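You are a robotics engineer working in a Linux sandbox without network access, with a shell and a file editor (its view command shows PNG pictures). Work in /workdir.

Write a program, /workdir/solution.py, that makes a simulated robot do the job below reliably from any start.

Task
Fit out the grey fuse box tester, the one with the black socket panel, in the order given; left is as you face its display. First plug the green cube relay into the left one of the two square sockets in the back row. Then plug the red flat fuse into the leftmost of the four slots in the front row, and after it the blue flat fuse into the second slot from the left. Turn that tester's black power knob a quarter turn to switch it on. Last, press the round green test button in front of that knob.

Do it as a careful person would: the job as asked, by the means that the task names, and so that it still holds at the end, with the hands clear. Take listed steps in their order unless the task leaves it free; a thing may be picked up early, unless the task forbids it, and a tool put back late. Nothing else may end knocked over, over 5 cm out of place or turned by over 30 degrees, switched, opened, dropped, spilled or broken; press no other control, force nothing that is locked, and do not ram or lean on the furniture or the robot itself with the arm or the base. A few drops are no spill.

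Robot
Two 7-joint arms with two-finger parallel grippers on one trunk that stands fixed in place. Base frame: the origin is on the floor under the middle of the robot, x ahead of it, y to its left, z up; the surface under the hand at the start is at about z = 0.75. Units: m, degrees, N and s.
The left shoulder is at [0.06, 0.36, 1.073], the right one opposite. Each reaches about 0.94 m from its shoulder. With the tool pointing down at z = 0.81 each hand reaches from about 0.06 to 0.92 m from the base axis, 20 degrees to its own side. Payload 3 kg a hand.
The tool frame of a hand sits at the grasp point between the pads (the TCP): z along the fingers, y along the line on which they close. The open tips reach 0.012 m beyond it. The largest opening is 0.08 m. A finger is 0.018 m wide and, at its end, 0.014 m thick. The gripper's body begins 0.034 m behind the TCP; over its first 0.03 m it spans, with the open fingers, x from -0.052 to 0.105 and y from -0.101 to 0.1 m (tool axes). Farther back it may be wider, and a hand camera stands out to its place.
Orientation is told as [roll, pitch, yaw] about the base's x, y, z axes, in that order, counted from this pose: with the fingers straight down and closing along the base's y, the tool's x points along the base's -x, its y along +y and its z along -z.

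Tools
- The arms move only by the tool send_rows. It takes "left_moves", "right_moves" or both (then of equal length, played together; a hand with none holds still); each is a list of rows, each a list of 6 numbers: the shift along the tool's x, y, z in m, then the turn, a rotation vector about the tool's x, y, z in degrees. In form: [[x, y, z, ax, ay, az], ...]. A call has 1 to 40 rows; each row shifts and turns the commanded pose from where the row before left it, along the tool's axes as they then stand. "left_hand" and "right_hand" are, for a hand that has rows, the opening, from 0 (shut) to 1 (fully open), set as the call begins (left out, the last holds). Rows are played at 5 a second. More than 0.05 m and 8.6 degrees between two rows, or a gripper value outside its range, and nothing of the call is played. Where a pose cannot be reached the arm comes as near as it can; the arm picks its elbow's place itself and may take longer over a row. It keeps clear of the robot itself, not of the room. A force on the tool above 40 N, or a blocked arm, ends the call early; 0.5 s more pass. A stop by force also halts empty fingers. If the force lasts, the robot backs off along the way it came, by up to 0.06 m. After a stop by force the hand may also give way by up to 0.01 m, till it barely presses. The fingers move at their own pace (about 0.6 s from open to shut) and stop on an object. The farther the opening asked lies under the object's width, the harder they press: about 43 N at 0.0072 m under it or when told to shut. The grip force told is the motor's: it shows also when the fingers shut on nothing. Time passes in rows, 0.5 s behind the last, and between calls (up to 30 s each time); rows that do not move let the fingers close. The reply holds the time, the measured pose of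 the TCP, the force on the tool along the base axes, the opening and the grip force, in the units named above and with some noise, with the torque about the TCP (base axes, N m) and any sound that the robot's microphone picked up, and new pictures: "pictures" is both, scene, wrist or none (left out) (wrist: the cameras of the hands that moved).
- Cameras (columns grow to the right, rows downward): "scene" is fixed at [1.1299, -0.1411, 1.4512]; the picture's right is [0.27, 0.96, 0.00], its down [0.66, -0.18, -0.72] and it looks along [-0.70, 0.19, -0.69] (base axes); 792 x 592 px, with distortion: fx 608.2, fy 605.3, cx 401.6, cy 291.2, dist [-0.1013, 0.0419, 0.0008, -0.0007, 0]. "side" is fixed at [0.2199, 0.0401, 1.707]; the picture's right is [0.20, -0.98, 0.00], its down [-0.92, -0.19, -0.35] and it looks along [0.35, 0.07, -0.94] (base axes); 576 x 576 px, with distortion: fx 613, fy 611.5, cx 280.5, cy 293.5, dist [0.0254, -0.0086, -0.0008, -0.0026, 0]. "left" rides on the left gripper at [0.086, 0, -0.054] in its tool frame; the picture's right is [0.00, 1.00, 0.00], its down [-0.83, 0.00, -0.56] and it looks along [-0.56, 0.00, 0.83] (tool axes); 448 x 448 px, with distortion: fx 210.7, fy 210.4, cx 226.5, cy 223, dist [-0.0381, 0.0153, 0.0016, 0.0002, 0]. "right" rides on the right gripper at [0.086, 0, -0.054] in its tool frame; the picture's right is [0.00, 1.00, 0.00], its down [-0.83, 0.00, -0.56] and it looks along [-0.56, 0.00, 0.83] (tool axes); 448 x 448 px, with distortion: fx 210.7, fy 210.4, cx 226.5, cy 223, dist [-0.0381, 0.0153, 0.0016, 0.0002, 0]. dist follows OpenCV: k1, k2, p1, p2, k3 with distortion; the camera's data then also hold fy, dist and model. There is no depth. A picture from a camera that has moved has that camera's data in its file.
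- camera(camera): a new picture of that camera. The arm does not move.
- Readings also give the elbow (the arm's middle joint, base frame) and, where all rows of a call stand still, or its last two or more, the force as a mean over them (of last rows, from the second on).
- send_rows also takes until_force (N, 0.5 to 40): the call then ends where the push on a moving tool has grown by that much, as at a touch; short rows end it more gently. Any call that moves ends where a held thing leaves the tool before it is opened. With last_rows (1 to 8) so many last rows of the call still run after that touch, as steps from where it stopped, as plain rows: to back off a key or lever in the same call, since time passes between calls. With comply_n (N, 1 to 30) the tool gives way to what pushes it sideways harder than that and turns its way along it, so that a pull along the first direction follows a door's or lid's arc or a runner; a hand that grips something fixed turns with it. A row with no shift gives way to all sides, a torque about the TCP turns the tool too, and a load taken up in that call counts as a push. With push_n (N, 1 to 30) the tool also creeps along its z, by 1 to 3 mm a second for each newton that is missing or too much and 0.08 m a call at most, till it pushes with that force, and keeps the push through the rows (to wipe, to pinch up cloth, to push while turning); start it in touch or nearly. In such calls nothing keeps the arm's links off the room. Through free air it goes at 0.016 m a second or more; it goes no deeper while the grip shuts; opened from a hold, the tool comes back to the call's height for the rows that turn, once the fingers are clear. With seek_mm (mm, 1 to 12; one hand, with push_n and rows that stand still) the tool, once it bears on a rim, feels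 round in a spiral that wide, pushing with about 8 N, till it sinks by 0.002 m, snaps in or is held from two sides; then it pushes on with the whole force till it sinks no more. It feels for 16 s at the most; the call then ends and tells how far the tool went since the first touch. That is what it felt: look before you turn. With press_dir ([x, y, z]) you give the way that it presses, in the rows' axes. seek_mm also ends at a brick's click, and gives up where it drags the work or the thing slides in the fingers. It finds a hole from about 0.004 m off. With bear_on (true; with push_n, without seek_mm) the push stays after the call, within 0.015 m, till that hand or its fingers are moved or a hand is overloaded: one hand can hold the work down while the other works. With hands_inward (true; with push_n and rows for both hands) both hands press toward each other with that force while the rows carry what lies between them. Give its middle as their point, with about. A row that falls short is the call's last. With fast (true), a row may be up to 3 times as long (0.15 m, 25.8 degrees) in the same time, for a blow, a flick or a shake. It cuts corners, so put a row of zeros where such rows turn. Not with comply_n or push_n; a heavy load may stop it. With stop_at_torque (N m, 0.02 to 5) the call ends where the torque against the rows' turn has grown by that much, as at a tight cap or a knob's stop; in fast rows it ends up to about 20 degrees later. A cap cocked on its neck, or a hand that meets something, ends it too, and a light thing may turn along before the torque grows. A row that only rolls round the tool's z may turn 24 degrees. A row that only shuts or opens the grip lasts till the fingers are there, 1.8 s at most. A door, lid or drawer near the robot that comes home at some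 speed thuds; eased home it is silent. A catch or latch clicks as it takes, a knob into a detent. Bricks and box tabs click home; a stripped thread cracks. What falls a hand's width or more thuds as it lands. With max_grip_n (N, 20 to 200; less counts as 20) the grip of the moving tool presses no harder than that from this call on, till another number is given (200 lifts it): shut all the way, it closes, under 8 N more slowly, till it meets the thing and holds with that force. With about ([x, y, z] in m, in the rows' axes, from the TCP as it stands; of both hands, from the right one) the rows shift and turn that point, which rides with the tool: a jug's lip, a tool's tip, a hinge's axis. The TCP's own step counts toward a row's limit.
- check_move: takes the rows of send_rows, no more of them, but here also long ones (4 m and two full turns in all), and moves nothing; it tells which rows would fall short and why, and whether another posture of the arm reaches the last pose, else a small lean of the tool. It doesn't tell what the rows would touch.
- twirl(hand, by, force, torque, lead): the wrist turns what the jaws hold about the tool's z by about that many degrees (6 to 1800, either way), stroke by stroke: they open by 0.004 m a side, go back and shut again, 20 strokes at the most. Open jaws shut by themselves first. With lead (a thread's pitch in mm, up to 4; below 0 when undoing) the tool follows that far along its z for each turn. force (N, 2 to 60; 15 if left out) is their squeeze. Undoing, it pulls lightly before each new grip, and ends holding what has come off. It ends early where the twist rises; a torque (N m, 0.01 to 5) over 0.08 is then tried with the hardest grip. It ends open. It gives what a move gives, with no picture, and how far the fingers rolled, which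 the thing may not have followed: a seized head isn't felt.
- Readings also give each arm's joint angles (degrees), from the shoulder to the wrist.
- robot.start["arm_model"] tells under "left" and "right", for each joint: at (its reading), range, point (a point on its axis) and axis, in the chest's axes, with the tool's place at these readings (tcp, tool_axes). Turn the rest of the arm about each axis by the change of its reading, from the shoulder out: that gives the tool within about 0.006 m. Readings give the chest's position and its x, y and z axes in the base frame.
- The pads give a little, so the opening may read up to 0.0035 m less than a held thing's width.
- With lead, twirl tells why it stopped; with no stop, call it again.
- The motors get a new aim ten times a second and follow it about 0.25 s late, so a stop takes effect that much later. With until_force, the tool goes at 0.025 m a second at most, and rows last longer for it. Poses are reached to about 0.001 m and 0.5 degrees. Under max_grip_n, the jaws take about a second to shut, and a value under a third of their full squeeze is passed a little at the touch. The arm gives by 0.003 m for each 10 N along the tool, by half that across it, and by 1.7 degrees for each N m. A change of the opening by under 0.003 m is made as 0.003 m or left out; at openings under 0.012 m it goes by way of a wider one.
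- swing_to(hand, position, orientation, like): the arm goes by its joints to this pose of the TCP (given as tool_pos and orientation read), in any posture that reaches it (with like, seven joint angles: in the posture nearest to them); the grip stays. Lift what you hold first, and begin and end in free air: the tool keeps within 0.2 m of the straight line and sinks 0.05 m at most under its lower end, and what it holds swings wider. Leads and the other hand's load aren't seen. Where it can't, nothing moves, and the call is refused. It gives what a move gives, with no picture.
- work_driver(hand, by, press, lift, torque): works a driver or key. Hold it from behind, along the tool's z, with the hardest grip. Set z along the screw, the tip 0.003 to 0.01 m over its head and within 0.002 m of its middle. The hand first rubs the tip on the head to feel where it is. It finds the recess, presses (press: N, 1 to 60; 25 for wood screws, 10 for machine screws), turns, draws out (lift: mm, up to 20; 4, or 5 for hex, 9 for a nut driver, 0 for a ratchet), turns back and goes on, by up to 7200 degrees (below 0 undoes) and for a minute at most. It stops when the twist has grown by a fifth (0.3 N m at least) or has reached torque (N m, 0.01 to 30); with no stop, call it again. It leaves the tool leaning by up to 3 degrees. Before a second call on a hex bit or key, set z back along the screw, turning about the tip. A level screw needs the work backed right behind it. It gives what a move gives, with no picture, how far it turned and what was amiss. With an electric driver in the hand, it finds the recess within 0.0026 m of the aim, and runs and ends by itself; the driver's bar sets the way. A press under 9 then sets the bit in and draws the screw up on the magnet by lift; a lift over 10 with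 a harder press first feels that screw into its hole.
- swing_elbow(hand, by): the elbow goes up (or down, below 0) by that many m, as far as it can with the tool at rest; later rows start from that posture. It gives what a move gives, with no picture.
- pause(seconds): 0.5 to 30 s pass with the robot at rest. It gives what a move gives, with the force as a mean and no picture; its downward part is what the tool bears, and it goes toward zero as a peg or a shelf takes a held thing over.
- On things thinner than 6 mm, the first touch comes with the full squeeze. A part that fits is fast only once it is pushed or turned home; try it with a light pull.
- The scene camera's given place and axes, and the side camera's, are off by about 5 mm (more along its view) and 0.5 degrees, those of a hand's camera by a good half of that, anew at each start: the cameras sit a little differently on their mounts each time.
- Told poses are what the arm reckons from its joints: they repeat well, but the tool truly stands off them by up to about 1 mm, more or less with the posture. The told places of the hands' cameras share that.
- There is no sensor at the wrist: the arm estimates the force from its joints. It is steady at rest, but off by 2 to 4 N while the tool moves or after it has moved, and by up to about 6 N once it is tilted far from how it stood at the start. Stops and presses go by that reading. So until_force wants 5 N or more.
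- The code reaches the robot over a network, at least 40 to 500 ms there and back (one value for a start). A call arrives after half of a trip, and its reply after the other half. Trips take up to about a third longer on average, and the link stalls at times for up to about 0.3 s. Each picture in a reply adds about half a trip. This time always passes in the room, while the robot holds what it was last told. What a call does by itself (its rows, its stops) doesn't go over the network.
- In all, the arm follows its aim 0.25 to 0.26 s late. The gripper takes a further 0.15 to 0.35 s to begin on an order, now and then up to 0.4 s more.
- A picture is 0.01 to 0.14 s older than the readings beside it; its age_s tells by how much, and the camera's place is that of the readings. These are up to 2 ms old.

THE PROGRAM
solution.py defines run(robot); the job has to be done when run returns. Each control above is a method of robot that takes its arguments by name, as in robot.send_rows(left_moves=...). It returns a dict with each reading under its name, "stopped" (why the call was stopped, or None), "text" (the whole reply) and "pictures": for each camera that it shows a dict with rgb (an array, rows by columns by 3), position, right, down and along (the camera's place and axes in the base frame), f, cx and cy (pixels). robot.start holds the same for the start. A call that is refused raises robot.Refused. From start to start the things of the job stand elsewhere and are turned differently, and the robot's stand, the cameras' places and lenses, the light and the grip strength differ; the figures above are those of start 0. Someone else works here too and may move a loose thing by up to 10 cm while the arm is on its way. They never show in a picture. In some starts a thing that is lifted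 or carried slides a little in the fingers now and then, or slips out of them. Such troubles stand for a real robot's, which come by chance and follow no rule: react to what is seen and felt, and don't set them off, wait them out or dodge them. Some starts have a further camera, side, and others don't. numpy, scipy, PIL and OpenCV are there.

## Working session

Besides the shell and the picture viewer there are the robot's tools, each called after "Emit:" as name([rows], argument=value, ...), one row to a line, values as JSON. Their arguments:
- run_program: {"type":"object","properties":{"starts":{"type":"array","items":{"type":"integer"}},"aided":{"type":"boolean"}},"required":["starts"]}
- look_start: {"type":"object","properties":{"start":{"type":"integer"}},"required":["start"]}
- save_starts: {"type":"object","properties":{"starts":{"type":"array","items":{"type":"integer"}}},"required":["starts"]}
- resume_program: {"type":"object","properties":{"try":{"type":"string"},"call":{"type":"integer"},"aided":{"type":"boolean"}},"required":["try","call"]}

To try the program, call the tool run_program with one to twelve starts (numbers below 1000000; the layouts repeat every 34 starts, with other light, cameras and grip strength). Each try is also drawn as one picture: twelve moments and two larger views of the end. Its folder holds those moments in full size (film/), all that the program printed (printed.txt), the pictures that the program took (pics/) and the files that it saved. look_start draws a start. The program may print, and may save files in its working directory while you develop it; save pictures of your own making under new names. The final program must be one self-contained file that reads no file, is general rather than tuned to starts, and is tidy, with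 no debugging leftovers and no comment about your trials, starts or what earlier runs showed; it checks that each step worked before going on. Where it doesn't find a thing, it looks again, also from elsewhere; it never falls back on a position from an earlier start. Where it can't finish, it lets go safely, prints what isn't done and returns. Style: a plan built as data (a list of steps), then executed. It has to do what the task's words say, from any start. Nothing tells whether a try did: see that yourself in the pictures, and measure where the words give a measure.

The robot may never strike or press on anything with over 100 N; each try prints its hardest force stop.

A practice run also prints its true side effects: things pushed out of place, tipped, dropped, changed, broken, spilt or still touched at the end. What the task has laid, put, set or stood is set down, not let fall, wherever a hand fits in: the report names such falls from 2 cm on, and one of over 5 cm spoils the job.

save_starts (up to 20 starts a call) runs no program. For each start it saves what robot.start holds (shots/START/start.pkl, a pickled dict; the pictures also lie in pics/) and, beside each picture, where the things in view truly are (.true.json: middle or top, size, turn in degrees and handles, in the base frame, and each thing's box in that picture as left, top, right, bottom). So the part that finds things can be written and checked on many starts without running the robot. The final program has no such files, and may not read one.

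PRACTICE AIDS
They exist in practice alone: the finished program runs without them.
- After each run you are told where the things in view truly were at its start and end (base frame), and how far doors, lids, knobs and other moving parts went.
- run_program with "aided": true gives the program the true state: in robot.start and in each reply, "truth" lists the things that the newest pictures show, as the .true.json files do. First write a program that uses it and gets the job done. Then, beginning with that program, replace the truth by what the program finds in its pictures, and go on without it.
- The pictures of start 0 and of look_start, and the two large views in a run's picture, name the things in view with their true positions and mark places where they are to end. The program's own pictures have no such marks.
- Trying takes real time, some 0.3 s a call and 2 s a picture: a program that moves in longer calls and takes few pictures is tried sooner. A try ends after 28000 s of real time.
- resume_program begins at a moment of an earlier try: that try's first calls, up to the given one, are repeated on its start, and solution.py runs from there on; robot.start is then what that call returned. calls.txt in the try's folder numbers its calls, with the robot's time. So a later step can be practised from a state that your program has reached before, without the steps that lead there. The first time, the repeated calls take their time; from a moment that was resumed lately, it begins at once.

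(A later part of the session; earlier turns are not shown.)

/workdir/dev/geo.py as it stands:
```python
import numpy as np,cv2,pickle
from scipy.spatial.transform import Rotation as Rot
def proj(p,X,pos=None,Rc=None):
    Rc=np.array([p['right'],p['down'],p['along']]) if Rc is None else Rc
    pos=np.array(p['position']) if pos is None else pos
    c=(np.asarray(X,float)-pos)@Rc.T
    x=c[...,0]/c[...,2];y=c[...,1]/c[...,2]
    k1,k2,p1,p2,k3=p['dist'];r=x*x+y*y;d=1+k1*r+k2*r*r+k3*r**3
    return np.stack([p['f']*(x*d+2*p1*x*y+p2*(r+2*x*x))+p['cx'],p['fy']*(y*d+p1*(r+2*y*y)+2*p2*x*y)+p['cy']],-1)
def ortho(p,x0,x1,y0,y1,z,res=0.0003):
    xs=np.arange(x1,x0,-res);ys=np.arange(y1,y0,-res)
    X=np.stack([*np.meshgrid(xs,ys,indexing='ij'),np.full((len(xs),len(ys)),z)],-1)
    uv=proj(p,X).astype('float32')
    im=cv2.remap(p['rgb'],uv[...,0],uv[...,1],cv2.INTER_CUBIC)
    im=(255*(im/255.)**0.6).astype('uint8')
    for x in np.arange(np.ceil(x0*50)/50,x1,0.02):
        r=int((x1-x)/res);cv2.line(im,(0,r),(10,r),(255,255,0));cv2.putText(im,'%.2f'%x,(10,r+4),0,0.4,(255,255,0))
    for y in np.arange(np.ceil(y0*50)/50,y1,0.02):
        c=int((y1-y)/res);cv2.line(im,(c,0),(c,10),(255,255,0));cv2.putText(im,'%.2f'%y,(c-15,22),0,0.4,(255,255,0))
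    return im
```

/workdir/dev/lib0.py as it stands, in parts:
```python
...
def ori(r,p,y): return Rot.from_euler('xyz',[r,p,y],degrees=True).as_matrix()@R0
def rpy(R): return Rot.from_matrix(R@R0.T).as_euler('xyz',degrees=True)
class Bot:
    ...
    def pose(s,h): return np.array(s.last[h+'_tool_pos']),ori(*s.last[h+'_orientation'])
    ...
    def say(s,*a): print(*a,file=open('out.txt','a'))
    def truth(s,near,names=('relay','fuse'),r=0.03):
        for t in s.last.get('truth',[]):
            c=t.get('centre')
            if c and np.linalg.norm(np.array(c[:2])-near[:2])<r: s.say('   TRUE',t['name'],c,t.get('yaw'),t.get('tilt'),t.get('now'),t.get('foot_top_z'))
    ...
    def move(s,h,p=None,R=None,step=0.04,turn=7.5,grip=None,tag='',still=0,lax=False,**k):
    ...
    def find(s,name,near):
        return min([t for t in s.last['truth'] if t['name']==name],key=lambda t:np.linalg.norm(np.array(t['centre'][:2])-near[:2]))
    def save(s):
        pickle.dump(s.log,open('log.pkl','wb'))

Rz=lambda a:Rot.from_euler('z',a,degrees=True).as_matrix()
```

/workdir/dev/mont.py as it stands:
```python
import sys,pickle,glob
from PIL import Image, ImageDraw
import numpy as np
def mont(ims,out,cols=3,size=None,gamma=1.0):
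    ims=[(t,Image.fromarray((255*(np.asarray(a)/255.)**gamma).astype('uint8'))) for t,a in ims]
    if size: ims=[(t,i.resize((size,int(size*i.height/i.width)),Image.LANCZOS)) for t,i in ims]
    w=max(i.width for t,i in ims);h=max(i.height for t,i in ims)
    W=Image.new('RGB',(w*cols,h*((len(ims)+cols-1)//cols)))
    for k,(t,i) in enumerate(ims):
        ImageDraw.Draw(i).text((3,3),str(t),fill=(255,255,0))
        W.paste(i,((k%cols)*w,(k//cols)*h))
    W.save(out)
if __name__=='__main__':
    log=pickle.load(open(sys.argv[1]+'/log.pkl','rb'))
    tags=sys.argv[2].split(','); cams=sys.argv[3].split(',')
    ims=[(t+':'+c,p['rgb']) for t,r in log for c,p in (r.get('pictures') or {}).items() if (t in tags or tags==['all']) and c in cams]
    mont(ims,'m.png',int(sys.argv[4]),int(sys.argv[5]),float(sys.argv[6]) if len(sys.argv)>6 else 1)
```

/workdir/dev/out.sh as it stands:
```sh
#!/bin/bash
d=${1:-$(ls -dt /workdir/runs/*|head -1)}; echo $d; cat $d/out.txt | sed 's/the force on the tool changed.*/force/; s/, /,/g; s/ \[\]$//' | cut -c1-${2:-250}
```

```bash
cd /workdir; dev/out.sh
```

```text
/workdir/runs/007_start0
rhover 5.3 l [0.5307,0.3241,0.838] [-0.2,0.1,-45.1] F [0.6,2.5,-1.4] M [-0.56,0.33,-0.02] gap 0.048 0.0 J [3,13,1,143,0,24,-40]
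rhover2 6.9 l [0.529,0.324,0.8382] [0.2,0.0,-45.1] F [1.2,1.0,-1.6] M [-0.35,0.44,-0.05] gap 0.048 0.1 J [3,13,1,143,-1,24,-40]
rgrip 10.7 l [0.5305,0.3239,0.7832] [0.2,0.0,-45.1] F [1.4,3.2,-2.7] M [-0.35,0.41,0.08] gap 0.0271 42.7 J [3,22,1,141,-2,16,-39]
rabove 15.4 l [0.7734,0.1104,0.8458] [0.2,0.0,0.0] F [1.5,2.8,-0.5] M [-0.25,0.5,0.01] gap 0.0271 42.5 J [21,53,-3,70,2,57,18]
   TRUE cube relay [0.773,0.111,0.831] 180.0 0 None [0.813,0.849]
rtouch 21.8 l [0.7734,0.1111,0.8232] [0.2,0.0,0.0] F [0.3,1.8,-0.8] M [-0.21,0.18,0.1] gap 0.0271 42.8 J [21,55,-3,70,2,55,18] ["stopped in row 27 (left hand): force
   TRUE cube relay [0.773,0.111,0.808] 180.0 0 None [0.79,0.826]
rpush10 23.8 l [0.7739,0.1109,0.8231] [0.3,-0.1,0.0] F [-2.2,2.3,8.6] M [-0.14,0.19,0.09] gap 0.0271 43.0 J [21,56,-3,70,2,55,18]
   TRUE cube relay [0.773,0.111,0.808] 180.0 0 None [0.79,0.826]
rpush20 25.7 l [0.7739,0.1109,0.8231] [0.3,-0.1,0.0] F [-5.6,3.7,17.4] M [-0.1,0.29,0.18] gap 0.0271 43.2 J [21,56,-3,70,2,55,18]
   TRUE cube relay [0.773,0.111,0.808] 180.0 0 None [0.79,0.826]
rpush30 27.7 l [0.7739,0.1107,0.8231] [0.2,-0.3,0.0] F [-12.9,6.3,29.3] M [-0.11,0.2,0.13] gap 0.0271 43.0 J [21,56,-3,70,2,54,18]
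   TRUE cube relay [0.774,0.111,0.808] -180.0 0 None [0.79,0.826]
rpull 29.0 l [0.7736,0.1106,0.8231] [-0.1,-0.3,0.0] F [0.9,0.2,-0.9] M [0.0,0.3,0.11] gap 0.0271 43.0 J [21,55,-2,70,2,54,18] ["stopped in row 2 (left hand): force
   TRUE cube relay [0.773,0.111,0.808] 180.0 0 None [0.79,0.826]
rdone 34.0 l [0.7515,0.1101,0.8905] [0.0,-0.3,0.0] F [1.6,1.8,1.1] M [-0.21,0.53,0.08] gap 0.0481 0.1 J [22,45,-2,79,2,56,19]
   TRUE cube relay [0.773,0.111,0.808] 180.0 0 None [0.79,0.826]
fhover 42.6 r [0.4997,0.0503,0.8155] [-0.3,50.1,-90.3] F [-0.1,0.4,1.4] M [-0.32,-0.11,0.09] gap 0.0439 0.0 J [18,33,21,120,94,29,36]
ftouch 47.7 r [0.5007,0.0696,0.7646] [-0.2,50.0,-90.1] F [0.4,0.1,1.2] M [-0.07,-0.19,0.29] gap 0.0439 0.0 J [20,42,21,114,98,27,31] ["stopped in row 11 (right hand): force
fpre 49.2 r [0.4996,0.07,0.7657] [-0.2,50.0,-90.1] F [0.0,-0.7,0.8] M [-0.01,-0.3,0.16] gap 0.0439 0.1 J [20,42,21,114,98,27,31]
fgrip 51.1 r [0.4996,0.07,0.7657] [-0.2,50.0,-90.1] F [0.0,-0.8,0.9] M [-0.01,-0.29,0.16] gap 0.0 33.2 J [20,42,21,114,98,27,31]
flift 52.5 r [0.4993,0.0704,0.8252] [-0.3,49.9,-90.2] F [0.0,-0.6,-0.1] M [-0.06,-0.14,0.18] gap 0.0 33.3 J [19,33,22,119,94,28,39]
[ -0.06945936 -39.99992677  -0.08390986] [0.6838 0.1376 0.82  ]
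fabove 57.1 r [0.6834,0.1377,0.8511] [-0.1,-40.2,0.1] F [0.4,0.2,-0.5] M [-0.1,-0.01,0.02] gap 0.0 33.4 J [69,59,-37,85,-4,16,59]
   TRUE fuse box tester ten-amp contact [0.695,0.138,0.791] None None -0.0 None
fabove2 58.7 r [0.6845,0.138,0.838] [0.0,-40.1,0.0] F [1.3,-0.1,-0.5] M [-0.06,0.13,0.04] gap 0.0 33.1 J [69,60,-37,84,-4,16,59]
   TRUE fuse box tester ten-amp contact [0.695,0.138,0.791] None None -0.0 None
fin 64.8 r [0.6839,0.1377,0.819] [0.0,-40.1,0.0] F [1.7,1.4,1.1] M [-0.36,0.25,-0.08] gap 0.0 33.3 J [68,63,-36,84,-3,14,60] ["stopped in row 25 (right hand): force
   TRUE fuse box tester ten-amp contact [0.695,0.138,0.791] None None -0.0 None
fpush10 66.7 r [0.6839,0.1377,0.819] [0.1,-40.3,-0.1] F [-0.5,-1.9,11.4] M [-0.39,0.27,-0.1] gap 0.0 33.7 J [68,63,-36,84,-3,14,60]
   TRUE fuse box tester ten-amp contact [0.695,0.138,0.791] None None -0.0 None
fpush20 68.7 r [0.6838,0.1377,0.8189] [0.2,-40.5,-0.2] F [-2.7,-4.6,19.7] M [-0.45,0.27,-0.07] gap 0.0 33.6 J [69,63,-37,84,-3,14,60]
   TRUE fuse box tester ten-amp contact [0.695,0.138,0.791] None None -0.0 None
fopen 71.3 r [0.6843,0.1377,0.819] [0.2,-40.5,-0.1] F [1.3,-0.1,-0.6] M [-0.07,0.11,-0.06] gap 0.0439 0.0 J [69,63,-37,84,-3,14,60]
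   TRUE fuse box tester ten-amp contact [0.695,0.138,0.791] None None -0.0 None
fdone 72.8 r [0.6736,0.1374,0.868] [0.0,-40.0,-0.4] F [1.7,0.6,0.0] M [0.01,0.11,0.04] gap 0.0439 0.0 J [71,56,-38,88,-4,17,59]
   TRUE fuse box tester ten-amp contact [0.695,0.138,0.791] None None -0.0 None
ftop 75.3 r [0.6952,0.1376,0.8605] [-0.1,-0.1,0.1] F [0.6,-0.7,0.1] M [0.15,0.0,0.18] gap 0.0 33.5 J [41,74,-10,30,10,76,36]
   TRUE fuse box tester ten-amp contact [0.695,0.138,0.791] None None -0.0 None
ftop1 83.7 r [0.6945,0.1372,0.8251] [-0.1,-0.1,0.1] F [1.8,0.5,0.6] M [-0.2,0.05,0.12] gap 0.0 33.1 J [39,77,-4,30,4,73,37]
   TRUE fuse box tester ten-amp contact [0.695,0.138,0.791] None None -0.0 None
ftop15 85.7 r [0.6943,0.1373,0.8163] [0.1,-0.3,0.1] F [0.9,-1.7,14.6] M [-0.23,0.18,0.11] gap 0.0 33.1 J [39,77,-4,30,4,72,37]
   TRUE fuse box tester ten-amp contact [0.695,0.138,0.791] None None -0.0 None
ftop30 87.7 r [0.6943,0.1373,0.8162] [0.1,-0.3,0.1] F [-5.8,-6.7,29.9] M [-0.38,0.4,0.15] gap 0.0 32.9 J [39,79,-4,28,4,73,37]
   TRUE fuse box tester ten-amp contact [0.695,0.138,0.791] None None -0.0 None
fend 89.3 r [0.6944,0.1375,0.8908] [-0.1,-0.2,0.1] F [0.9,-0.5,-0.6] M [-0.12,-0.11,0.17] gap 0.0 33.0 J [40,70,-4,32,4,77,37]
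   TRUE fuse box tester ten-amp contact [0.695,0.138,0.791] None None -0.0 None
 93.5 r [0.822,-0.0991,0.9093] [-0.1,-0.1,0.1] F [0.5,0.3,0.2] M [-0.08,-0.03,0.11] gap 0.0 33.3 J [21,69,-5,32,5,79,18] ['right hand out of reach,approached as far as the arm can: row 2 (row 2: the arm is stretched; short by 0.039 m and 0.0 degrees)
```

```bash
cd /workdir; sed -n 14,17p runs/007_start0/calls.txt; cat > dev/e5.py <<'E'
def run(robot):
  b=Bot(robot)
  try:
    S=np.array([0.772,0.11,0.79])
    h='right'
    F=S+[-0.272,-0.027,-0.04]
    sa=0.008
    b.move(h,F+[0,-0.03,0.09],Rz(-90)@ori(0,50,0),grip=0.55,still=2,pictures='wrist')
    for k in range(2):
        t=b.find('flat-pin fuse',F+[0,0.03,0]);F=np.r_[t['centre'][:2],0.75];Y=Rz(t['yaw']+180)
        R=Y@Rz(-90)@ori(0,50,0)
        G=F+Y@[0,-0.017+sa-0.0038,0.0154]
        b.move(h,G+[0,0,0.05-0.02*k],R,still=2,pictures='wrist',tag='fhover')
    b.move(h,G+[0,0,0.008],R,step=0.02,still=2)
    b.move(h,G+[0,0,-0.003],R,step=0.001,until_force=5,tag='ftouch')
    b.move(h,np.r_[G[:2],b.pose(h)[0][2]+0.0008],R,still=2,pictures='wrist',tag='fpre')
    b.move(h,grip=0,still=2,pictures='wrist',tag='fgrip');b.truth(F)
    assert b.last['right_finger_gap']>.02
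    p,Rg=b.pose(h)
    b.move(h,p+[0,0,0.06],pictures='wrist',tag='flift');b.truth(F)
    Rf=Y@(np.array([[1,0,0],[0,0,1],[0,1,0]]).T*np.array([-1,1,1]))
    pf=F+[0,0,0.0045]
    Rt=np.array([[0,1,0],[-1,0,0],[0,0,-1]],float).T; 
    if np.linalg.det(Rt)*np.linalg.det(Rf)<0: Rt[:,0]*=-1
    slot=S+[-0.077,0.028,0]
    Ri=Rt@Rf.T@Rg; pi=slot+[0,0,0.017]+Rt@Rf.T@(p-pf)
    b.say(rpy(Ri),pi)
    b.move(h,pi+[0,0,0.03],Ri,still=2,pictures='wrist',tag='fabove');b.truth(slot)
    b.move(h,pi+[0,0,0.018],Ri,still=2,pictures='wrist',tag='fabove2');b.truth(slot)
    b.move(h,pi+[0,0,-0.01],Ri,step=0.001,until_force=6,pictures='wrist',tag='fin');b.truth(slot)
    for f in (10,20,30):
        b.move(h,still=4,push_n=f,press_dir=list(map(float,Ri.T@[0,0,-1])),pictures='wrist',tag='fpush%d'%f);b.truth(slot)
    b.move(h,grip=0.55,still=2,pictures='wrist',tag='fopen');b.truth(slot)
    b.move(h,pi+[-0.01,0,0.06],pictures='wrist',tag='fdone');b.truth(slot)
    b.move(h,slot+[0,0,0.07],ori(0,0,0),grip=0,pictures='wrist',tag='ftop');b.truth(slot)
    b.move(h,slot+[0,0,0.035],step=0.001,until_force=6,pictures='wrist',tag='ftop1');b.truth(slot)
    for f in (15,30):
        b.move(h,still=4,push_n=f,pictures='wrist',tag='ftop%d'%f);b.truth(slot)
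    b.move(h,slot+[0,0,0.12],pictures='both',tag='fend');b.truth(slot)
    K=S+[0.018,-0.225,0]
    b.move(h,K+[0,0,0.12])
    for x in (0.075,0.05):
        b.move(h,K+[x,-0.02,0.11]);b.move(h,K+[x,-0.02,0.075],step=0.002,until_force=5,tag='top%g'%x);b.move(h,K+[x,-0.02,0.11])
    b.move(h,K+[0,0,0.07],grip=0.5)
    for yaw in (45,35,28,-45,-30):
        b.move(h,K+[0,0,0.06],ori(0,0,yaw));b.move(h,K+[0,0,0.014],step=0.002,until_force=5,tag='knob%d'%yaw);b.move(h,K+[0,0,0.06])
  finally: b.save()
E
cat dev/lib0.py dev/e5.py > solution.py
```

```text
14 32.7 s send_rows
15 34.0 s send_rows
16 38.3 s send_rows
17 42.6 s send_rows
```

Emit:
resume_program(try="007_start0", call=16, aided=true)

```text
start 0: the program crashed; ended at 92 s after 21 calls; force stops 0; side effects: fuse10 is still touched; picture: runs/008_start0/film.png
truly, at the start (base frame, m): cube relay middle [0.53, 0.324, 0.768], turned 135.0 degrees; fuse box tester horn relay socket top [0.772, 0.11, 0.79], turned -90.0 degrees; flat-pin fuse middle [0.5, 0.083, 0.754], turned -180.0 degrees; fuse box tester ten-amp slot top [0.695, 0.138, 0.79], turned -90.0 degrees; flat-pin fuse middle [0.5, -0.037, 0.754], turned -180.0 degrees; fuse box tester fifteen-amp slot top [0.695, 0.083, 0.79], turned -90.0 degrees; fuse box tester power switch middle [0.79, -0.115, 0.793], turned to 0.0 degrees (shut 0.0, open 90.0); fuse box tester test button middle [0.695, -0.115, 0.786], slid to -0.0 (shut 0.0, open 0.005); flat-pin fuse middle [0.755, -0.236, 0.754], turned -74.0 degrees; flat-pin fuse middle [0.755, -0.298, 0.754], turned -103.0 degrees; wire bundle middle [0.67, -0.38, 0.758], turned 179.0 degrees; flat-pin fuse middle [0.805, -0.251, 0.754], turned -106.0 degrees; flat-pin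 fuse middle [0.804, -0.288, 0.754], turned -76.0 degrees; wire bundle middle [0.67, -0.43, 0.758], turned -179.0 degrees; cube relay middle [0.901, -0.241, 0.768], turned -179.0 degrees; wire bundle middle [0.67, -0.48, 0.758], turned -179.0 degrees
truly, at the end (base frame, m): cube relay middle [0.773, 0.111, 0.808], turned 180.0 degrees; fuse box tester horn relay socket top [0.772, 0.11, 0.79], turned -90.0 degrees; flat-pin fuse middle [0.693, 0.139, 0.807], turned -90.0 degrees; fuse box tester ten-amp slot top [0.695, 0.138, 0.79], turned -90.0 degrees; flat-pin fuse middle [0.5, -0.037, 0.754], turned -180.0 degrees; fuse box tester fifteen-amp slot top [0.695, 0.083, 0.79], turned -90.0 degrees; fuse box tester power switch middle [0.79, -0.115, 0.793], turned to 0.0 degrees (shut 0.0, open 90.0); fuse box tester test button middle [0.695, -0.115, 0.786], slid to -0.0 (shut 0.0, open 0.005); jumper harness middle [0.95, 0.3, 0.757], turned 179.0 degrees; jumper harness middle [0.95, 0.36, 0.757], turned -178.0 degrees; flat-pin fuse middle [0.755, -0.236, 0.754], turned -74.0 degrees; jumper harness middle [0.95, 0.42, 0.757], turned -180.0 degrees; flat-pin fuse middle [0.805, -0.251, 0.754], turned -106.0 degrees; continuity tester test button middle [0.695, 0.585, 0.791], slid to -0.0 (shut 0.0, open 0.005); cube relay middle [0.901, -0.241, 0.768], turned -179.0 degrees; flat-pin fuse middle [0.804, -0.288, 0.754], turned -76.0 degrees
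truly, parts that move: fuse box tester power switch turns from 0 (shut) to 90 (open) degrees: 0 at the start, 0 to 0 on the way, 0 at the end; fuse box tester test button slides from 0 (shut) to 5 (open) mm: -0 at the start, -0 to -0 on the way, -0 at the end; taping machine hood turns from 0 (shut) to 85 (open) degrees: -0 at the start, -0 to -0 on the way, -0 at the end; continuity tester test button slides from 0 (shut) to 5 (open) mm: -0 at the start, -0 to -0 on the way, -0 at the end; continuity tester power switch turns from 0 (shut) to 90 (open) degrees: 0 at the start, 0 to 0 on the way, 0 at the end
Traceback (most recent call last):
  File "solution.py", line 89, in run
    b.move(h,slot+[0,0,0.12],pictures='both',tag='fend');b.truth(slot)
    ~~~~~~^^^^^^^^^^^^^^^^^^^^^^^^^^^^^^^^^^^^^^^^^^^^^^
  File "solution.py", line 43, in move
    if (rep['stopped'] and 'as much as was asked' not in rep['stopped'] or 'out of reach' in rep['text']) and not lax: raise RuntimeError('stop')
                                                                                                                       ^^^^^^^^^^^^^^^^^^^^^^^^^^
RuntimeError: stop
```

```bash
cd /workdir; dev/out.sh
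```

```text
/workdir/runs/008_start0
fhover 44.1 r [0.5003,0.0703,0.8152] [-0.1,49.9,-90.0] F [0.6,-1.6,1.0] M [-0.04,-0.13,0.24] gap 0.0439 0.0 J [20,34,21,118,94,28,37]
fhover 45.7 r [0.5006,0.07,0.7948] [-0.1,49.9,-90.1] F [-0.1,-0.7,1.3] M [-0.22,-0.08,0.14] gap 0.0439 0.0 J [20,37,21,116,96,28,34]
ftouch 50.9 r [0.4997,0.0701,0.7647] [-0.1,49.9,-90.0] F [-0.1,0.7,1.5] M [-0.23,-0.21,0.02] gap 0.0439 0.0 J [20,42,20,114,98,27,30] ["stopped in row 12 (right hand): force
fpre 52.2 r [0.4996,0.0701,0.7656] [-0.1,49.9,-90.0] F [-0.1,0.5,1.8] M [-0.25,-0.18,0.05] gap 0.0439 0.0 J [20,42,20,114,98,27,31]
fgrip 54.0 r [0.5001,0.0699,0.7655] [0.0,49.9,-90.5] F [0.3,-0.6,2.4] M [-0.26,-0.04,0.15] gap 0.0281 43.4 J [20,42,20,114,99,27,30]
   TRUE flat-pin fuse [0.5,0.083,0.755] 180.0 90 None [0.75,0.759]
flift 55.6 r [0.5,0.07,0.8255] [0.1,50.0,-90.1] F [-0.3,-1.5,1.4] M [0.03,-0.18,0.15] gap 0.0281 43.7 J [20,33,21,119,94,28,38]
   TRUE flat-pin fuse [0.5,0.083,0.815] -180.0 90 None [0.81,0.819]
[  0.65365017 -40.09816291  -0.42102617] [0.684  0.1381 0.8201]
fabove 60.1 r [0.6838,0.1372,0.8502] [0.7,-40.4,-0.4] F [-0.9,1.0,0.1] M [-0.06,-0.05,-0.01] gap 0.0281 42.9 J [70,59,-37,86,-3,15,58]
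   TRUE flat-pin fuse [0.695,0.137,0.836] -90.0 1 None [0.819,0.853]
fabove2 61.7 r [0.6838,0.1382,0.8381] [0.9,-39.9,-0.6] F [0.5,-0.3,-0.6] M [-0.03,-0.08,0.13] gap 0.0281 42.9 J [69,60,-36,85,-2,15,58]
   TRUE flat-pin fuse [0.695,0.138,0.824] -90.0 1 None [0.807,0.841]
fin 67.2 r [0.6838,0.1385,0.8213] [0.8,-40.0,-0.6] F [1.3,0.5,1.4] M [0.08,-0.1,0.09] gap 0.0281 42.9 J [68,63,-36,84,-2,14,59] ["stopped in row 23 (right hand): force
   TRUE flat-pin fuse [0.695,0.139,0.807] -90.0 1 None [0.79,0.824]
fpush10 69.2 r [0.6839,0.1389,0.8212] [0.6,-40.4,-0.6] F [-0.7,-2.0,10.9] M [-0.11,-0.12,0.05] gap 0.0281 42.6 J [69,63,-37,84,-2,14,60]
   TRUE flat-pin fuse [0.696,0.139,0.807] -90.0 1 None [0.79,0.824]
fpush20 71.3 r [0.6843,0.1392,0.8212] [0.7,-40.7,-0.6] F [-2.3,-2.7,20.1] M [-0.21,-0.22,0.05] gap 0.0281 42.9 J [69,63,-37,83,-2,14,60]
   TRUE flat-pin fuse [0.696,0.139,0.807] -90.0 1 None [0.79,0.824]
fpush30 73.3 r [0.6848,0.1393,0.8209] [1.1,-41.0,-0.8] F [-4.7,-6.2,30.1] M [-0.15,-0.26,0.07] gap 0.0281 42.5 J [69,64,-37,83,-2,13,60]
   TRUE flat-pin fuse [0.696,0.139,0.807] -90.0 0 None [0.79,0.824]
fopen 76.1 r [0.6848,0.1392,0.8208] [1.1,-41.0,-0.8] F [1.3,0.0,0.6] M [0.1,-0.14,0.06] gap 0.0439 0.0 J [69,63,-37,84,-2,13,60]
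   TRUE flat-pin fuse [0.693,0.139,0.807] -90.0 13 None [0.789,0.824]
fdone 77.5 r [0.674,0.1383,0.8628] [0.6,-40.4,-0.4] F [1.9,0.4,0.3] M [0.26,0.03,0.06] gap 0.0439 0.1 J [71,57,-38,88,-3,15,59]
   TRUE flat-pin fuse [0.693,0.139,0.807] -90.0 13 None [0.789,0.824]
ftop 79.8 r [0.6948,0.138,0.8605] [0.1,0.2,-0.1] F [1.4,0.8,-0.9] M [-0.23,0.0,0.15] gap 0.0 33.8 J [41,75,-10,28,10,77,36]
   TRUE flat-pin fuse [0.693,0.139,0.807] -90.0 13 None [0.789,0.824]
ftop1 86.5 r [0.6946,0.1368,0.8364] [0.0,0.3,-0.1] F [0.6,-0.6,0.1] M [-0.12,-0.1,0.16] gap 0.0 33.4 J [39,76,-2,30,2,74,38] ["stopped in row 28 (right hand): force
   TRUE flat-pin fuse [0.693,0.139,0.807] -90.0 13 None [0.789,0.824]
ftop15 88.5 r [0.696,0.1369,0.8363] [0.1,-0.2,-0.1] F [-0.3,-4.7,15.3] M [-0.3,-0.01,0.16] gap 0.0 33.1 J [39,77,-2,28,2,75,38]
   TRUE flat-pin fuse [0.694,0.139,0.807] -90.0 10 None [0.789,0.824]
ftop30 90.5 r [0.6982,0.1368,0.8362] [0.3,-0.8,-0.1] F [0.8,-6.1,29.9] M [-0.54,-0.14,0.17] gap 0.0 32.8 J [38,78,-2,27,2,75,38]
   TRUE flat-pin fuse [0.695,0.139,0.807] -90.0 6 None [0.79,0.824]
fend 91.8 r [0.699,0.1368,0.8363] [0.2,-0.8,-0.1] F [1.0,-0.7,3.0] M [-0.19,-0.02,0.14] gap 0.0 33.4 J [38,78,-2,26,2,75,38] ['right hand out of reach,approached as far as the arm can: row 1 (row 1: the arm is stretched; short by 0.017 m and 1.0 degr
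```

```bash
cd /workdir; python3 - <<'E'
import sys;sys.path.insert(0,'dev')
from geo import *
from mont import mont
log=pickle.load(open('runs/008_start0/log.pkl','rb'))
L=dict(log)
ims=[(t,L[t]['pictures']['right']['rgb'][190:390,126:326]) for t in ['fpre','fgrip','fabove','fin','fopen','fdone','ftop','ftop30']]
l7=dict(pickle.load(open('runs/007_start0/log.pkl','rb')))
ims+=[(t,l7[t]['pictures']['left']['rgb'][190:390,126:326]) for t in ['rgrip','rabove','rtouch','rdone']]
mont(ims,'m.png',4,480,0.65)
for t,r in log:
    print(t,[k for k in r if not k.startswith(('left','right','chest'))]) if t in('fin','fpush30') else 0
E
```

```text
fin ['stopped', 'text', 't', 'stopped in row 23 (right hand)', 'truth', 'pictures']
fpush30 ['stopped', 'text', 't', 'truth', 'pictures']
```

View /workdir/m.png

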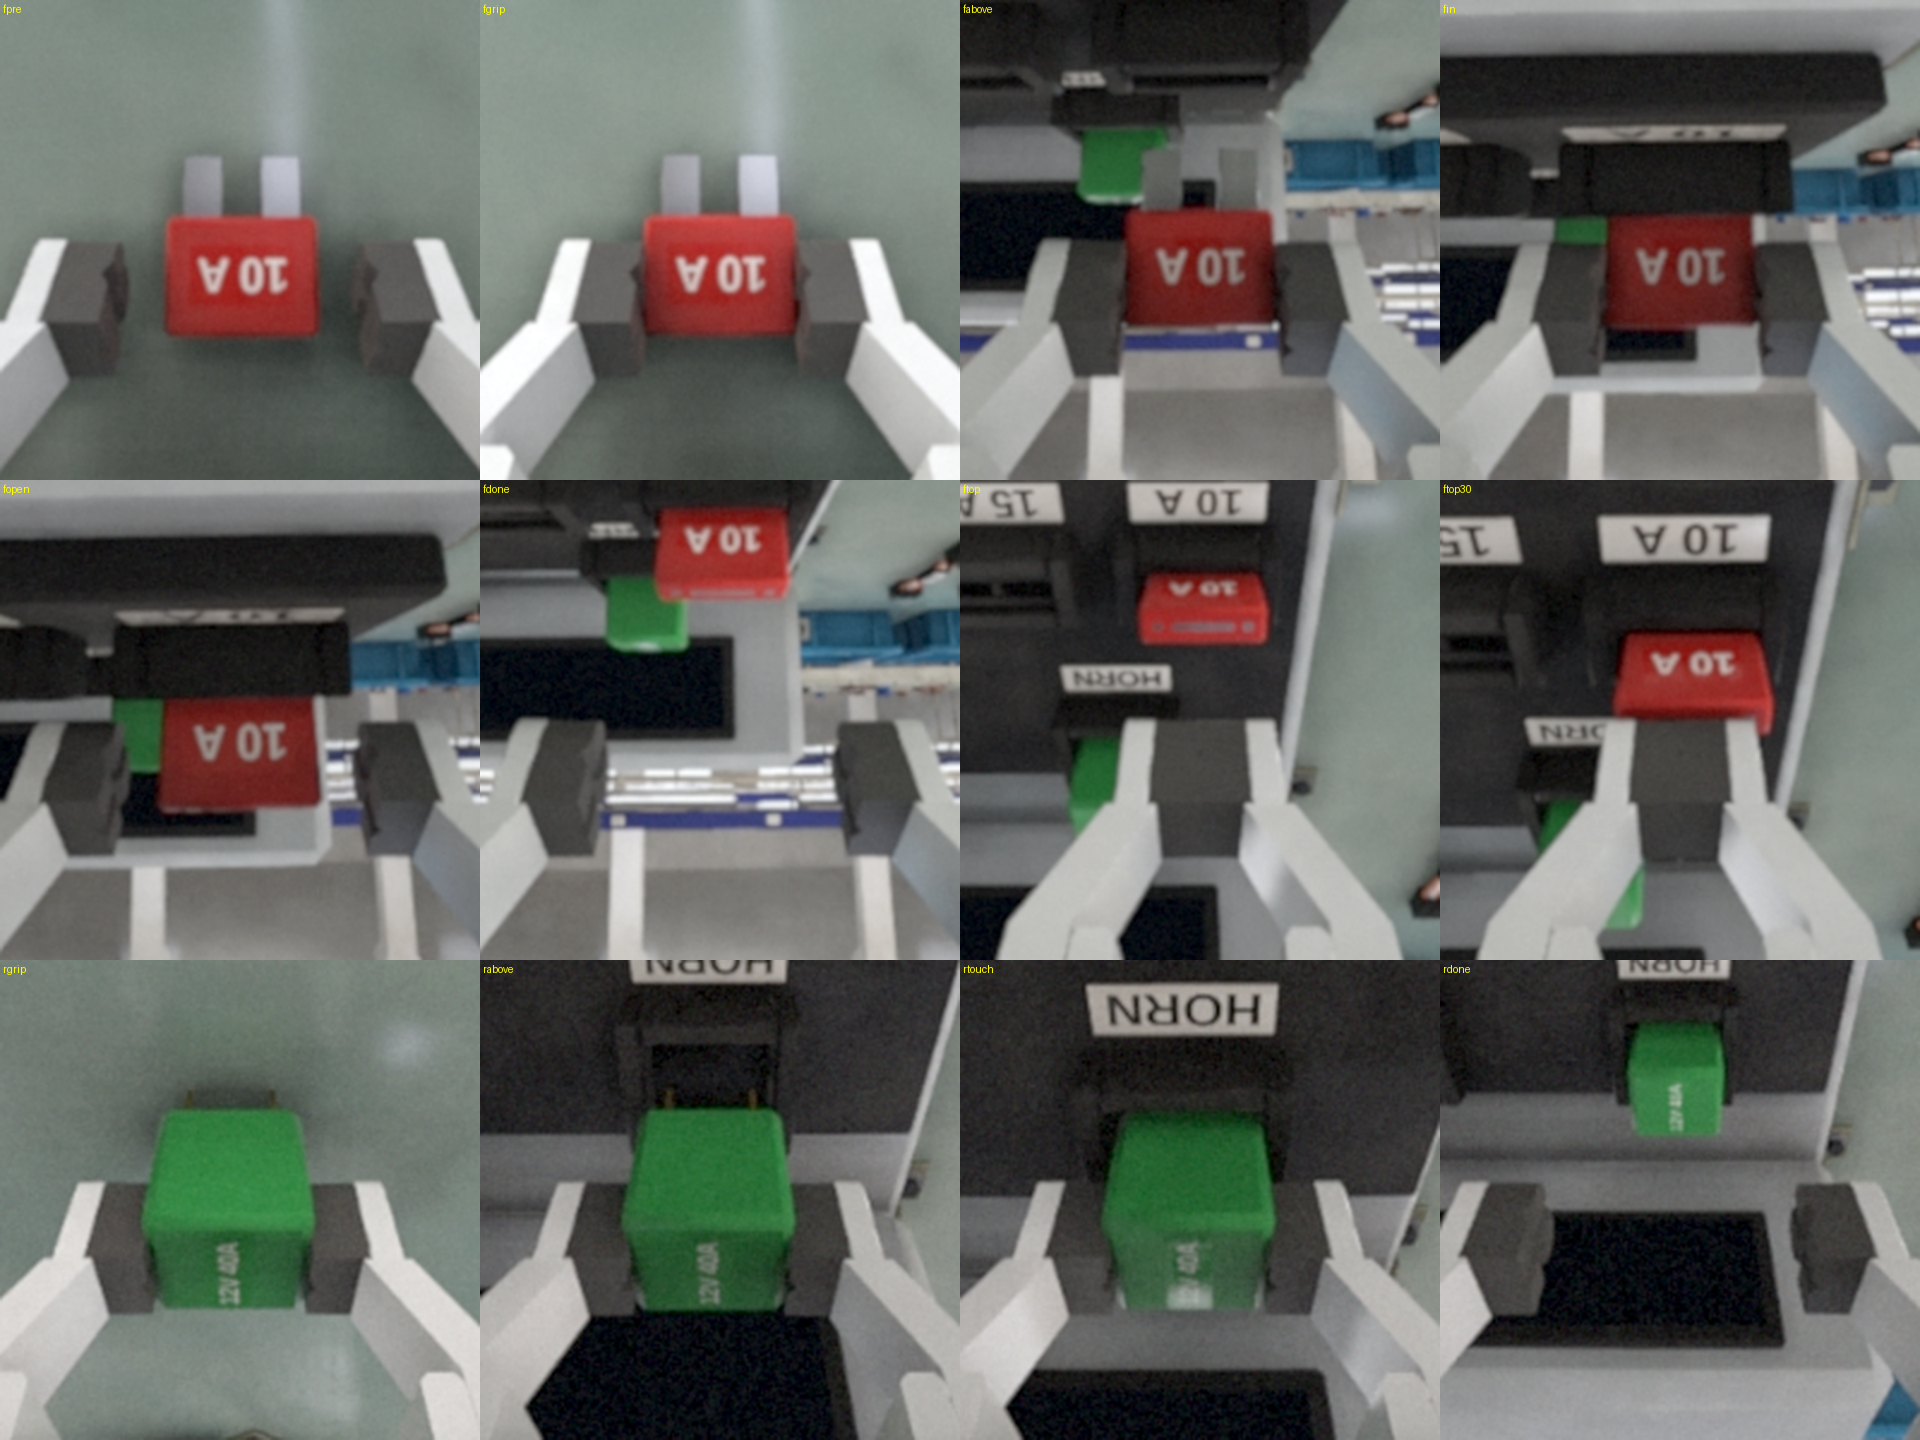

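```bash
cd /workdir; cat runs/008_start0/calls.txt | sed -n 24,30p; cat > dev/e6.py <<'E'
def run(robot):
  b=Bot(robot)
  try:
    S=np.array([0.772,0.11,0.79]);slot=S+[-0.077,0.028,0]
    h='right'
    p,Ri=b.pose(h)
    for k,(dp,dx) in enumerate([(0,0),(0,0.001),(-2,0),(2,0)]):
        R=ori(0,-40+dp,0)
        q=np.array([0.684+dx+0.0003*dp,0.138,0.826])
        b.move(h,q,R,step=0.004,still=2,pictures='wrist',tag='pre');b.truth(slot,r=0.01)
        b.move(h,q+[0,0,-0.01],R,step=0.001,until_force=5,pictures='wrist',tag='fin');b.truth(slot,r=0.01)
        b.move(h,grip=0.42,still=3,pictures='wrist',tag='fopen');b.truth(slot,r=0.01)
        b.move(h,still=10,pictures='wrist',tag='later');b.truth(slot,r=0.01)
        if b.find('flat-pin fuse',slot)['tilt']>4 or k==3: break
        b.move(h,grip=0,still=3)
    b.move(h,grip=0.55,still=3)
    b.move(h,q+[-0.01,0,0.06],pictures='wrist',tag='fdone');b.truth(slot,r=0.01)
    K=S+[0.018,-0.225,0]
    b.move(h,K+[-.05,0,0.12],ori(0,0,0),grip=0)
    for x in (0.075,0.05):
        b.move(h,K+[x,-0.02,0.11],ori(0,-10,0));b.move(h,K+[x,-0.02,0.075],step=0.002,until_force=5,tag='top%g'%x);b.move(h,K+[x,-0.02,0.11])
    b.move(h,K+[0,0,0.07],ori(0,0,0),grip=0.5)
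    for yaw in (45,35,28,20,-45,-30):
        b.move(h,K+[0,0,0.06],ori(0,0,yaw));b.move(h,K+[0,0,0.014],step=0.002,until_force=5,tag='knob%d'%yaw,pictures='both');b.move(h,K+[0,0,0.06])
  finally: b.save()
E
cat dev/lib0.py dev/e6.py > solution.py
```

```text
24 55.6 s send_rows
25 60.1 s send_rows
26 61.7 s send_rows
27 67.2 s send_rows
28 69.2 s send_rows
29 71.3 s send_rows
30 73.3 s send_rows
```

Emit:
resume_program(try="008_start0", call=26, aided=true)

```text
start 0: the program ran to its end; ended at 120 s after 32 calls; force stops 0; side effects: none; picture: runs/009_start0/film.png
truly, at the start (base frame, m): cube relay middle [0.53, 0.324, 0.768], turned 135.0 degrees; fuse box tester horn relay socket top [0.772, 0.11, 0.79], turned -90.0 degrees; flat-pin fuse middle [0.5, 0.083, 0.754], turned -180.0 degrees; fuse box tester ten-amp slot top [0.695, 0.138, 0.79], turned -90.0 degrees; flat-pin fuse middle [0.5, -0.037, 0.754], turned -180.0 degrees; fuse box tester fifteen-amp slot top [0.695, 0.083, 0.79], turned -90.0 degrees; fuse box tester power switch middle [0.79, -0.115, 0.793], turned to 0.0 degrees (shut 0.0, open 90.0); fuse box tester test button middle [0.695, -0.115, 0.786], slid to -0.0 (shut 0.0, open 0.005); flat-pin fuse middle [0.755, -0.236, 0.754], turned -74.0 degrees; flat-pin fuse middle [0.755, -0.298, 0.754], turned -103.0 degrees; wire bundle middle [0.67, -0.38, 0.758], turned 179.0 degrees; flat-pin fuse middle [0.805, -0.251, 0.754], turned -106.0 degrees; flat-pin fuse middle [0.804, -0.288, 0.754], turned -76.0 degrees; wire bundle middle [0.67, -0.43, 0.758], turned -179.0 degrees; cube relay middle [0.901, -0.241, 0.768], turned -179.0 degrees; wire bundle middle [0.67, -0.48, 0.758], turned -179.0 degrees
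truly, at the end (base frame, m): cube relay middle [0.773, 0.111, 0.808], turned 180.0 degrees; fuse box tester horn relay socket top [0.772, 0.11, 0.79], turned -90.0 degrees; flat-pin fuse middle [0.693, 0.138, 0.807], turned -90.0 degrees; fuse box tester ten-amp slot top [0.695, 0.138, 0.79], turned -90.0 degrees; flat-pin fuse middle [0.5, -0.037, 0.754], turned -180.0 degrees; fuse box tester fifteen-amp slot top [0.695, 0.083, 0.79], turned -90.0 degrees; fuse box tester power switch middle [0.79, -0.115, 0.793], turned to 0.0 degrees (shut 0.0, open 90.0); fuse box tester test button middle [0.695, -0.115, 0.786], slid to -0.0 (shut 0.0, open 0.005); fuse box tester thirty-amp contact middle [0.695, -0.027, 0.791], slid to -0.0 (shut 0.0, open 0.002); flat-pin fuse middle [0.755, -0.236, 0.754], turned -74.0 degrees; flat-pin fuse middle [0.805, -0.251, 0.754], turned -106.0 degrees; fuse box tester twenty-amp contact middle [0.695, 0.028, 0.791], slid to -0.0 (shut 0.0, open 0.002); cube relay middle [0.901, -0.241, 0.768], turned -179.0 degrees; flat-pin fuse middle [0.804, -0.288, 0.754], turned -76.0 degrees; flat-pin fuse middle [0.755, -0.298, 0.754], turned -103.0 degrees; cube relay middle [0.959, -0.24, 0.768], turned 173.0 degrees
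truly, parts that move: fuse box tester power switch turns from 0 (shut) to 90 (open) degrees: 0 at the start, 0 to 0 on the way, 0 at the end; fuse box tester test button slides from 0 (shut) to 5 (open) mm: -0 at the start, -0 to -0 on the way, -0 at the end; taping machine winding ring turns from 0 (shut) to 360 (open) degrees: -0 at the start, -0 to -0 on the way, -0 at the end; taping machine hood turns from 0 (shut) to 85 (open) degrees: -0 at the start, -0 to -0 on the way, -0 at the end; taping machine carriage slides from 0 (shut) to 98 (open) mm: 0 at the start, 0 to 0 on the way, 0 at the end; continuity tester test button slides from 0 (shut) to 5 (open) mm: -0 at the start, -0 to -0 on the way, -0 at the end; fuse box tester twenty-amp contact slides from 0 (shut) to 2 (open) mm: -0 at the start, -0 to -0 on the way, -0 at the end; fuse box tester fifteen-amp contact slides from 0 (shut) to 2 (open) mm: -0 at the start, -0 to -0 on the way, -0 at the end
```

```bash
cd /workdir; dev/out.sh
```

```text
/workdir/runs/009_start0
pre 63.7 r [0.6835,0.1382,0.8264] [-0.2,-39.6,0.2] F [1.9,-0.2,0.7] M [-0.03,0.13,0.02] gap 0.0281 43.2 J [68,62,-36,84,-2,16,59]
   TRUE flat-pin fuse [0.694,0.138,0.813] -90.0 1 None [0.796,0.83]
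   TRUE fuse box tester ten-amp contact [0.695,0.138,0.791] None None -0.0 None
fin 66.8 r [0.684,0.1386,0.8202] [0.0,-39.9,0.0] F [1.1,0.1,-0.1] M [0.15,0.0,0.15] gap 0.0281 42.9 J [68,63,-36,83,-2,15,59] ["stopped in row 10 (right hand): force
   TRUE flat-pin fuse [0.695,0.139,0.807] -90.0 0 None [0.79,0.824]
   TRUE fuse box tester ten-amp contact [0.695,0.138,0.788] None None 0.002 None
fopen 68.7 r [0.6841,0.1385,0.8201] [0.0,-39.9,0.0] F [1.2,0.1,-0.6] M [0.14,-0.01,0.15] gap 0.034 0.0 J [68,63,-36,83,-2,15,59]
   TRUE flat-pin fuse [0.693,0.138,0.807] -90.0 7 None [0.79,0.824]
   TRUE fuse box tester ten-amp contact [0.695,0.138,0.789] None None 0.002 None
later 71.9 r [0.6841,0.1385,0.8201] [0.0,-39.9,0.0] F [1.2,0.0,-0.5] M [0.13,0.0,0.14] gap 0.034 0.1 J [68,63,-36,83,-2,15,59]
   TRUE flat-pin fuse [0.693,0.138,0.807] -90.0 7 None [0.79,0.824]
   TRUE fuse box tester ten-amp contact [0.695,0.138,0.789] None None 0.002 None
fdone 75.3 r [0.6736,0.1375,0.8859] [0.0,-39.9,0.0] F [0.5,-0.6,-0.2] M [0.22,0.0,0.2] gap 0.0439 0.1 J [72,54,-38,89,-4,18,57]
   TRUE flat-pin fuse [0.693,0.138,0.807] -90.0 7 None [0.79,0.824]
   TRUE fuse box tester ten-amp contact [0.695,0.138,0.789] None None 0.002 None
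top0.075 81.4 r [0.8658,-0.1353,0.8936] [-0.5,-9.9,-0.2] F [0.5,0.6,0.4] M [0.02,-0.04,0.15] gap 0.0 33.7 J [21,69,-13,38,10,65,14] ["stopped in row 6 (right hand): force
top0.05 85.7 r [0.8395,-0.1358,0.8922] [0.0,-10.0,-0.3] F [-0.2,0.6,1.5] M [-0.16,-0.11,0.12] gap 0.0 33.3 J [24,57,-13,60,10,54,13] ["stopped in row 6 (right hand): force
knob45 92.5 r [0.7911,-0.1146,0.8453] [-0.4,-0.1,45.1] F [0.8,-0.3,1.5] M [-0.04,-0.04,0.18] gap 0.04 0.2 J [21,57,-4,64,3,59,-28] ["stopped in row 5 (right hand): force
knob35 96.9 r [0.7898,-0.1146,0.8449] [0.0,0.1,35.0] F [-0.6,-1.0,0.2] M [0.02,-0.17,0.17] gap 0.04 0.2 J [22,57,-5,64,5,60,-18] ["stopped in row 5 (right hand): force
knob28 102.3 r [0.7913,-0.1145,0.8349] [0.0,0.0,28.1] F [1.2,-0.2,0.1] M [0.04,0.04,0.18] gap 0.04 0.0 J [22,58,-6,63,6,59,-12] ["stopped in row 11 (right hand): force
knob20 107.9 r [0.7905,-0.1146,0.8348] [0.1,-0.1,20.1] F [0.6,0.2,1.9] M [-0.22,-0.2,0.21] gap 0.04 0.0 J [23,58,-7,63,7,59,-4] ["stopped in row 11 (right hand): force
knob-45 114.0 r [0.7906,-0.1148,0.8454] [0.3,-0.2,-45.0] F [0.0,0.3,0.5] M [-0.05,-0.25,0.34] gap 0.04 0.0 J [29,58,-17,64,16,60,57] ["stopped in row 6 (right hand): force
knob-30 118.7 r [0.7906,-0.115,0.8453] [0.2,0.0,-30.2] F [2.0,-0.9,1.3] M [-0.01,0.23,0.01] gap 0.04 0.0 J [27,58,-14,64,14,60,43] ["stopped in row 5 (right hand): force
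```

```bash
cd /workdir; tail -22 runs/009_start0/calls.txt | head -3; cat > dev/e7.py <<'E'
def run(robot):
  b=Bot(robot)
  try:
    S=np.array([0.772,0.11,0.79]);slot=S+[-0.077,0.028,0]
    h='right'
    K=S+[0.018,-0.225,0]
    b.move(h,K+[-.05,0,0.10],ori(0,-25,0),grip=0.4)
    for lean in (25,35,45):
      for yaw in (45,36,-36,-45):
        R=Rz(yaw)@ori(0,-lean,0)
        b.move(h,K+[-0.025,0,0.036],R,still=1);b.move(h,K+[0.012,0,0.036],R,step=0.002,until_force=5);b.say(lean,yaw,'clear %.4f'%(b.pose(h)[0][0]-K[0]),b.last['stopped'] is not None,b.last['right_joint angles']);b.move(h,K+[-0.025,0,0.036],R)
    lean=35;y0=30
    R=Rz(y0)@ori(0,-lean,0)
    off=lambda y:Rz(y)@[-0.003,0,0.0175]
    b.move(h,K+off(y0)+[0,0,0.025],R,still=1,pictures='wrist',tag='khover')
    b.move(h,K+off(y0),R,step=0.002,until_force=6,pictures='wrist',tag='kdown');b.truth(K)
    b.move(h,grip=0,still=3,max_grip_n=20,pictures='wrist',tag='kgrip');b.truth(K)
    for y in (20,10,0,-10,-20,-30):
        b.move(h,K+off(y),Rz(y)@ori(0,-lean,0),turn=4,still=2,pictures='wrist',tag='k%d'%y);b.truth(K)
    b.move(h,grip=0.4,still=3,pictures='wrist',tag='kopen');b.truth(K)
    b.move(h,K+off(y)+[0,0,0.04],pictures='wrist',tag='kup');b.truth(K)
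    B=S+[-0.077,-0.225,0]
    b.move(h,B+[0,0,0.05],ori(0,0,0),grip=0,pictures='both',tag='bhover')
    b.move(h,B+[0,0,0.005],step=0.001,until_force=5,pictures='wrist',tag='btouch');b.truth(B)
    b.move(h,still=3,push_n=12,pictures='both',tag='bpush');b.truth(B)
    b.move(h,B+[-0.05,0,0.08],pictures='both',tag='bup');b.truth(B)
  finally: b.save()
E
cat dev/lib0.py dev/e7.py > solution.py
```

```text
37 83.7 s send_rows
38 85.7 s send_rows
39 86.8 s send_rows
```

Emit:
resume_program(try="009_start0", call=32, aided=true)

```text
start 0: the program crashed; ended at 107 s after 12 calls; force stops 1, the hardest at 40 N; side effects: none; picture: runs/010_start0/film.png
truly, at the start (base frame, m): cube relay middle [0.53, 0.324, 0.768], turned 135.0 degrees; fuse box tester horn relay socket top [0.772, 0.11, 0.79], turned -90.0 degrees; flat-pin fuse middle [0.5, 0.083, 0.754], turned -180.0 degrees; fuse box tester ten-amp slot top [0.695, 0.138, 0.79], turned -90.0 degrees; flat-pin fuse middle [0.5, -0.037, 0.754], turned -180.0 degrees; fuse box tester fifteen-amp slot top [0.695, 0.083, 0.79], turned -90.0 degrees; fuse box tester power switch middle [0.79, -0.115, 0.793], turned to 0.0 degrees (shut 0.0, open 90.0); fuse box tester test button middle [0.695, -0.115, 0.786], slid to -0.0 (shut 0.0, open 0.005); flat-pin fuse middle [0.755, -0.236, 0.754], turned -74.0 degrees; flat-pin fuse middle [0.755, -0.298, 0.754], turned -103.0 degrees; wire bundle middle [0.67, -0.38, 0.758], turned 179.0 degrees; flat-pin fuse middle [0.805, -0.251, 0.754], turned -106.0 degrees; flat-pin fuse middle [0.804, -0.288, 0.754], turned -76.0 degrees; wire bundle middle [0.67, -0.43, 0.758], turned -179.0 degrees; cube relay middle [0.901, -0.241, 0.768],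 turned -179.0 degrees; wire bundle middle [0.67, -0.48, 0.758], turned -179.0 degrees
truly, at the end (base frame, m): cube relay middle [0.773, 0.111, 0.808], turned 180.0 degrees; fuse box tester horn relay socket top [0.772, 0.11, 0.79], turned -90.0 degrees; flat-pin fuse middle [0.693, 0.138, 0.807], turned -90.0 degrees; fuse box tester ten-amp slot top [0.695, 0.138, 0.79], turned -90.0 degrees; fuse box tester fifteen-amp slot top [0.695, 0.083, 0.79], turned -90.0 degrees; fuse box tester power switch middle [0.79, -0.115, 0.793], turned to 0.0 degrees (shut 0.0, open 90.0); fuse box tester test button middle [0.695, -0.115, 0.786], slid to -0.0 (shut 0.0, open 0.005); flat-pin fuse middle [0.755, -0.236, 0.754], turned -74.0 degrees; flat-pin fuse middle [0.805, -0.251, 0.754], turned -106.0 degrees; cube relay middle [0.901, -0.241, 0.768], turned -179.0 degrees; flat-pin fuse middle [0.804, -0.288, 0.754], turned -76.0 degrees; flat-pin fuse middle [0.755, -0.298, 0.754], turned -103.0 degrees; cube relay middle [0.959, -0.24, 0.768], turned 173.0 degrees; cube relay middle [0.901, -0.3, 0.768], turned -174.0 degrees; cube relay middle [0.96, -0.3, 0.768], turned -174.0 degrees; wire bundle middle [0.67, -0.38, 0.758], turned 179.0 degrees
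truly, parts that move: fuse box tester power switch turns from 0 (shut) to 90 (open) degrees: 0 at the start, 0 to 0 on the way, 0 at the end; fuse box tester test button slides from 0 (shut) to 5 (open) mm: -0 at the start, -0 to -0 on the way, -0 at the end; continuity tester test button slides from 0 (shut) to 5 (open) mm: -0 at the start, -0 to -0 on the way, -0 at the end
Traceback (most recent call last):
  File "solution.py", line 61, in run
    b.move(h,K+[-0.025,0,0.036],R,still=1);b.move(h,K+[0.012,0,0.036],R,step=0.002,until_force=5);b.say(lean,yaw,'clear %.4f'%(b.pose(h)[0][0]-K[0]),b.last['stopped'] is not None,b.last['right_joint angles']);b.move(h,K+[-0.025,0,0.036],R)
                                           ~~~~~~^^^^^^^^^^^^^^^^^^^^^^^^^^^^^^^^^^^^^^^^^^^^^^^^
  File "solution.py", line 43, in move
    if (rep['stopped'] and 'as much as was asked' not in rep['stopped'] or 'out of reach' in rep['text']) and not lax: raise RuntimeError('stop')
                                                                                                                       ^^^^^^^^^^^^^^^^^^^^^^^^^^
RuntimeError: stop
```

```bash
cd /workdir; dev/out.sh | grep -v '^ [0-9]'
```

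```text
/workdir/runs/010_start0
25 45 clear 0.0051 True [2.3,52.3,18.3,87.2,-1.7,20.7,-32.4]
25 36 clear 0.0124 False [7.7,52.1,12.1,86.3,-0.8,19.1,-22.1]
25 -36 clear -0.0039 True [47.6,57.9,-33.9,82.2,9.5,34.3,59.0]
```

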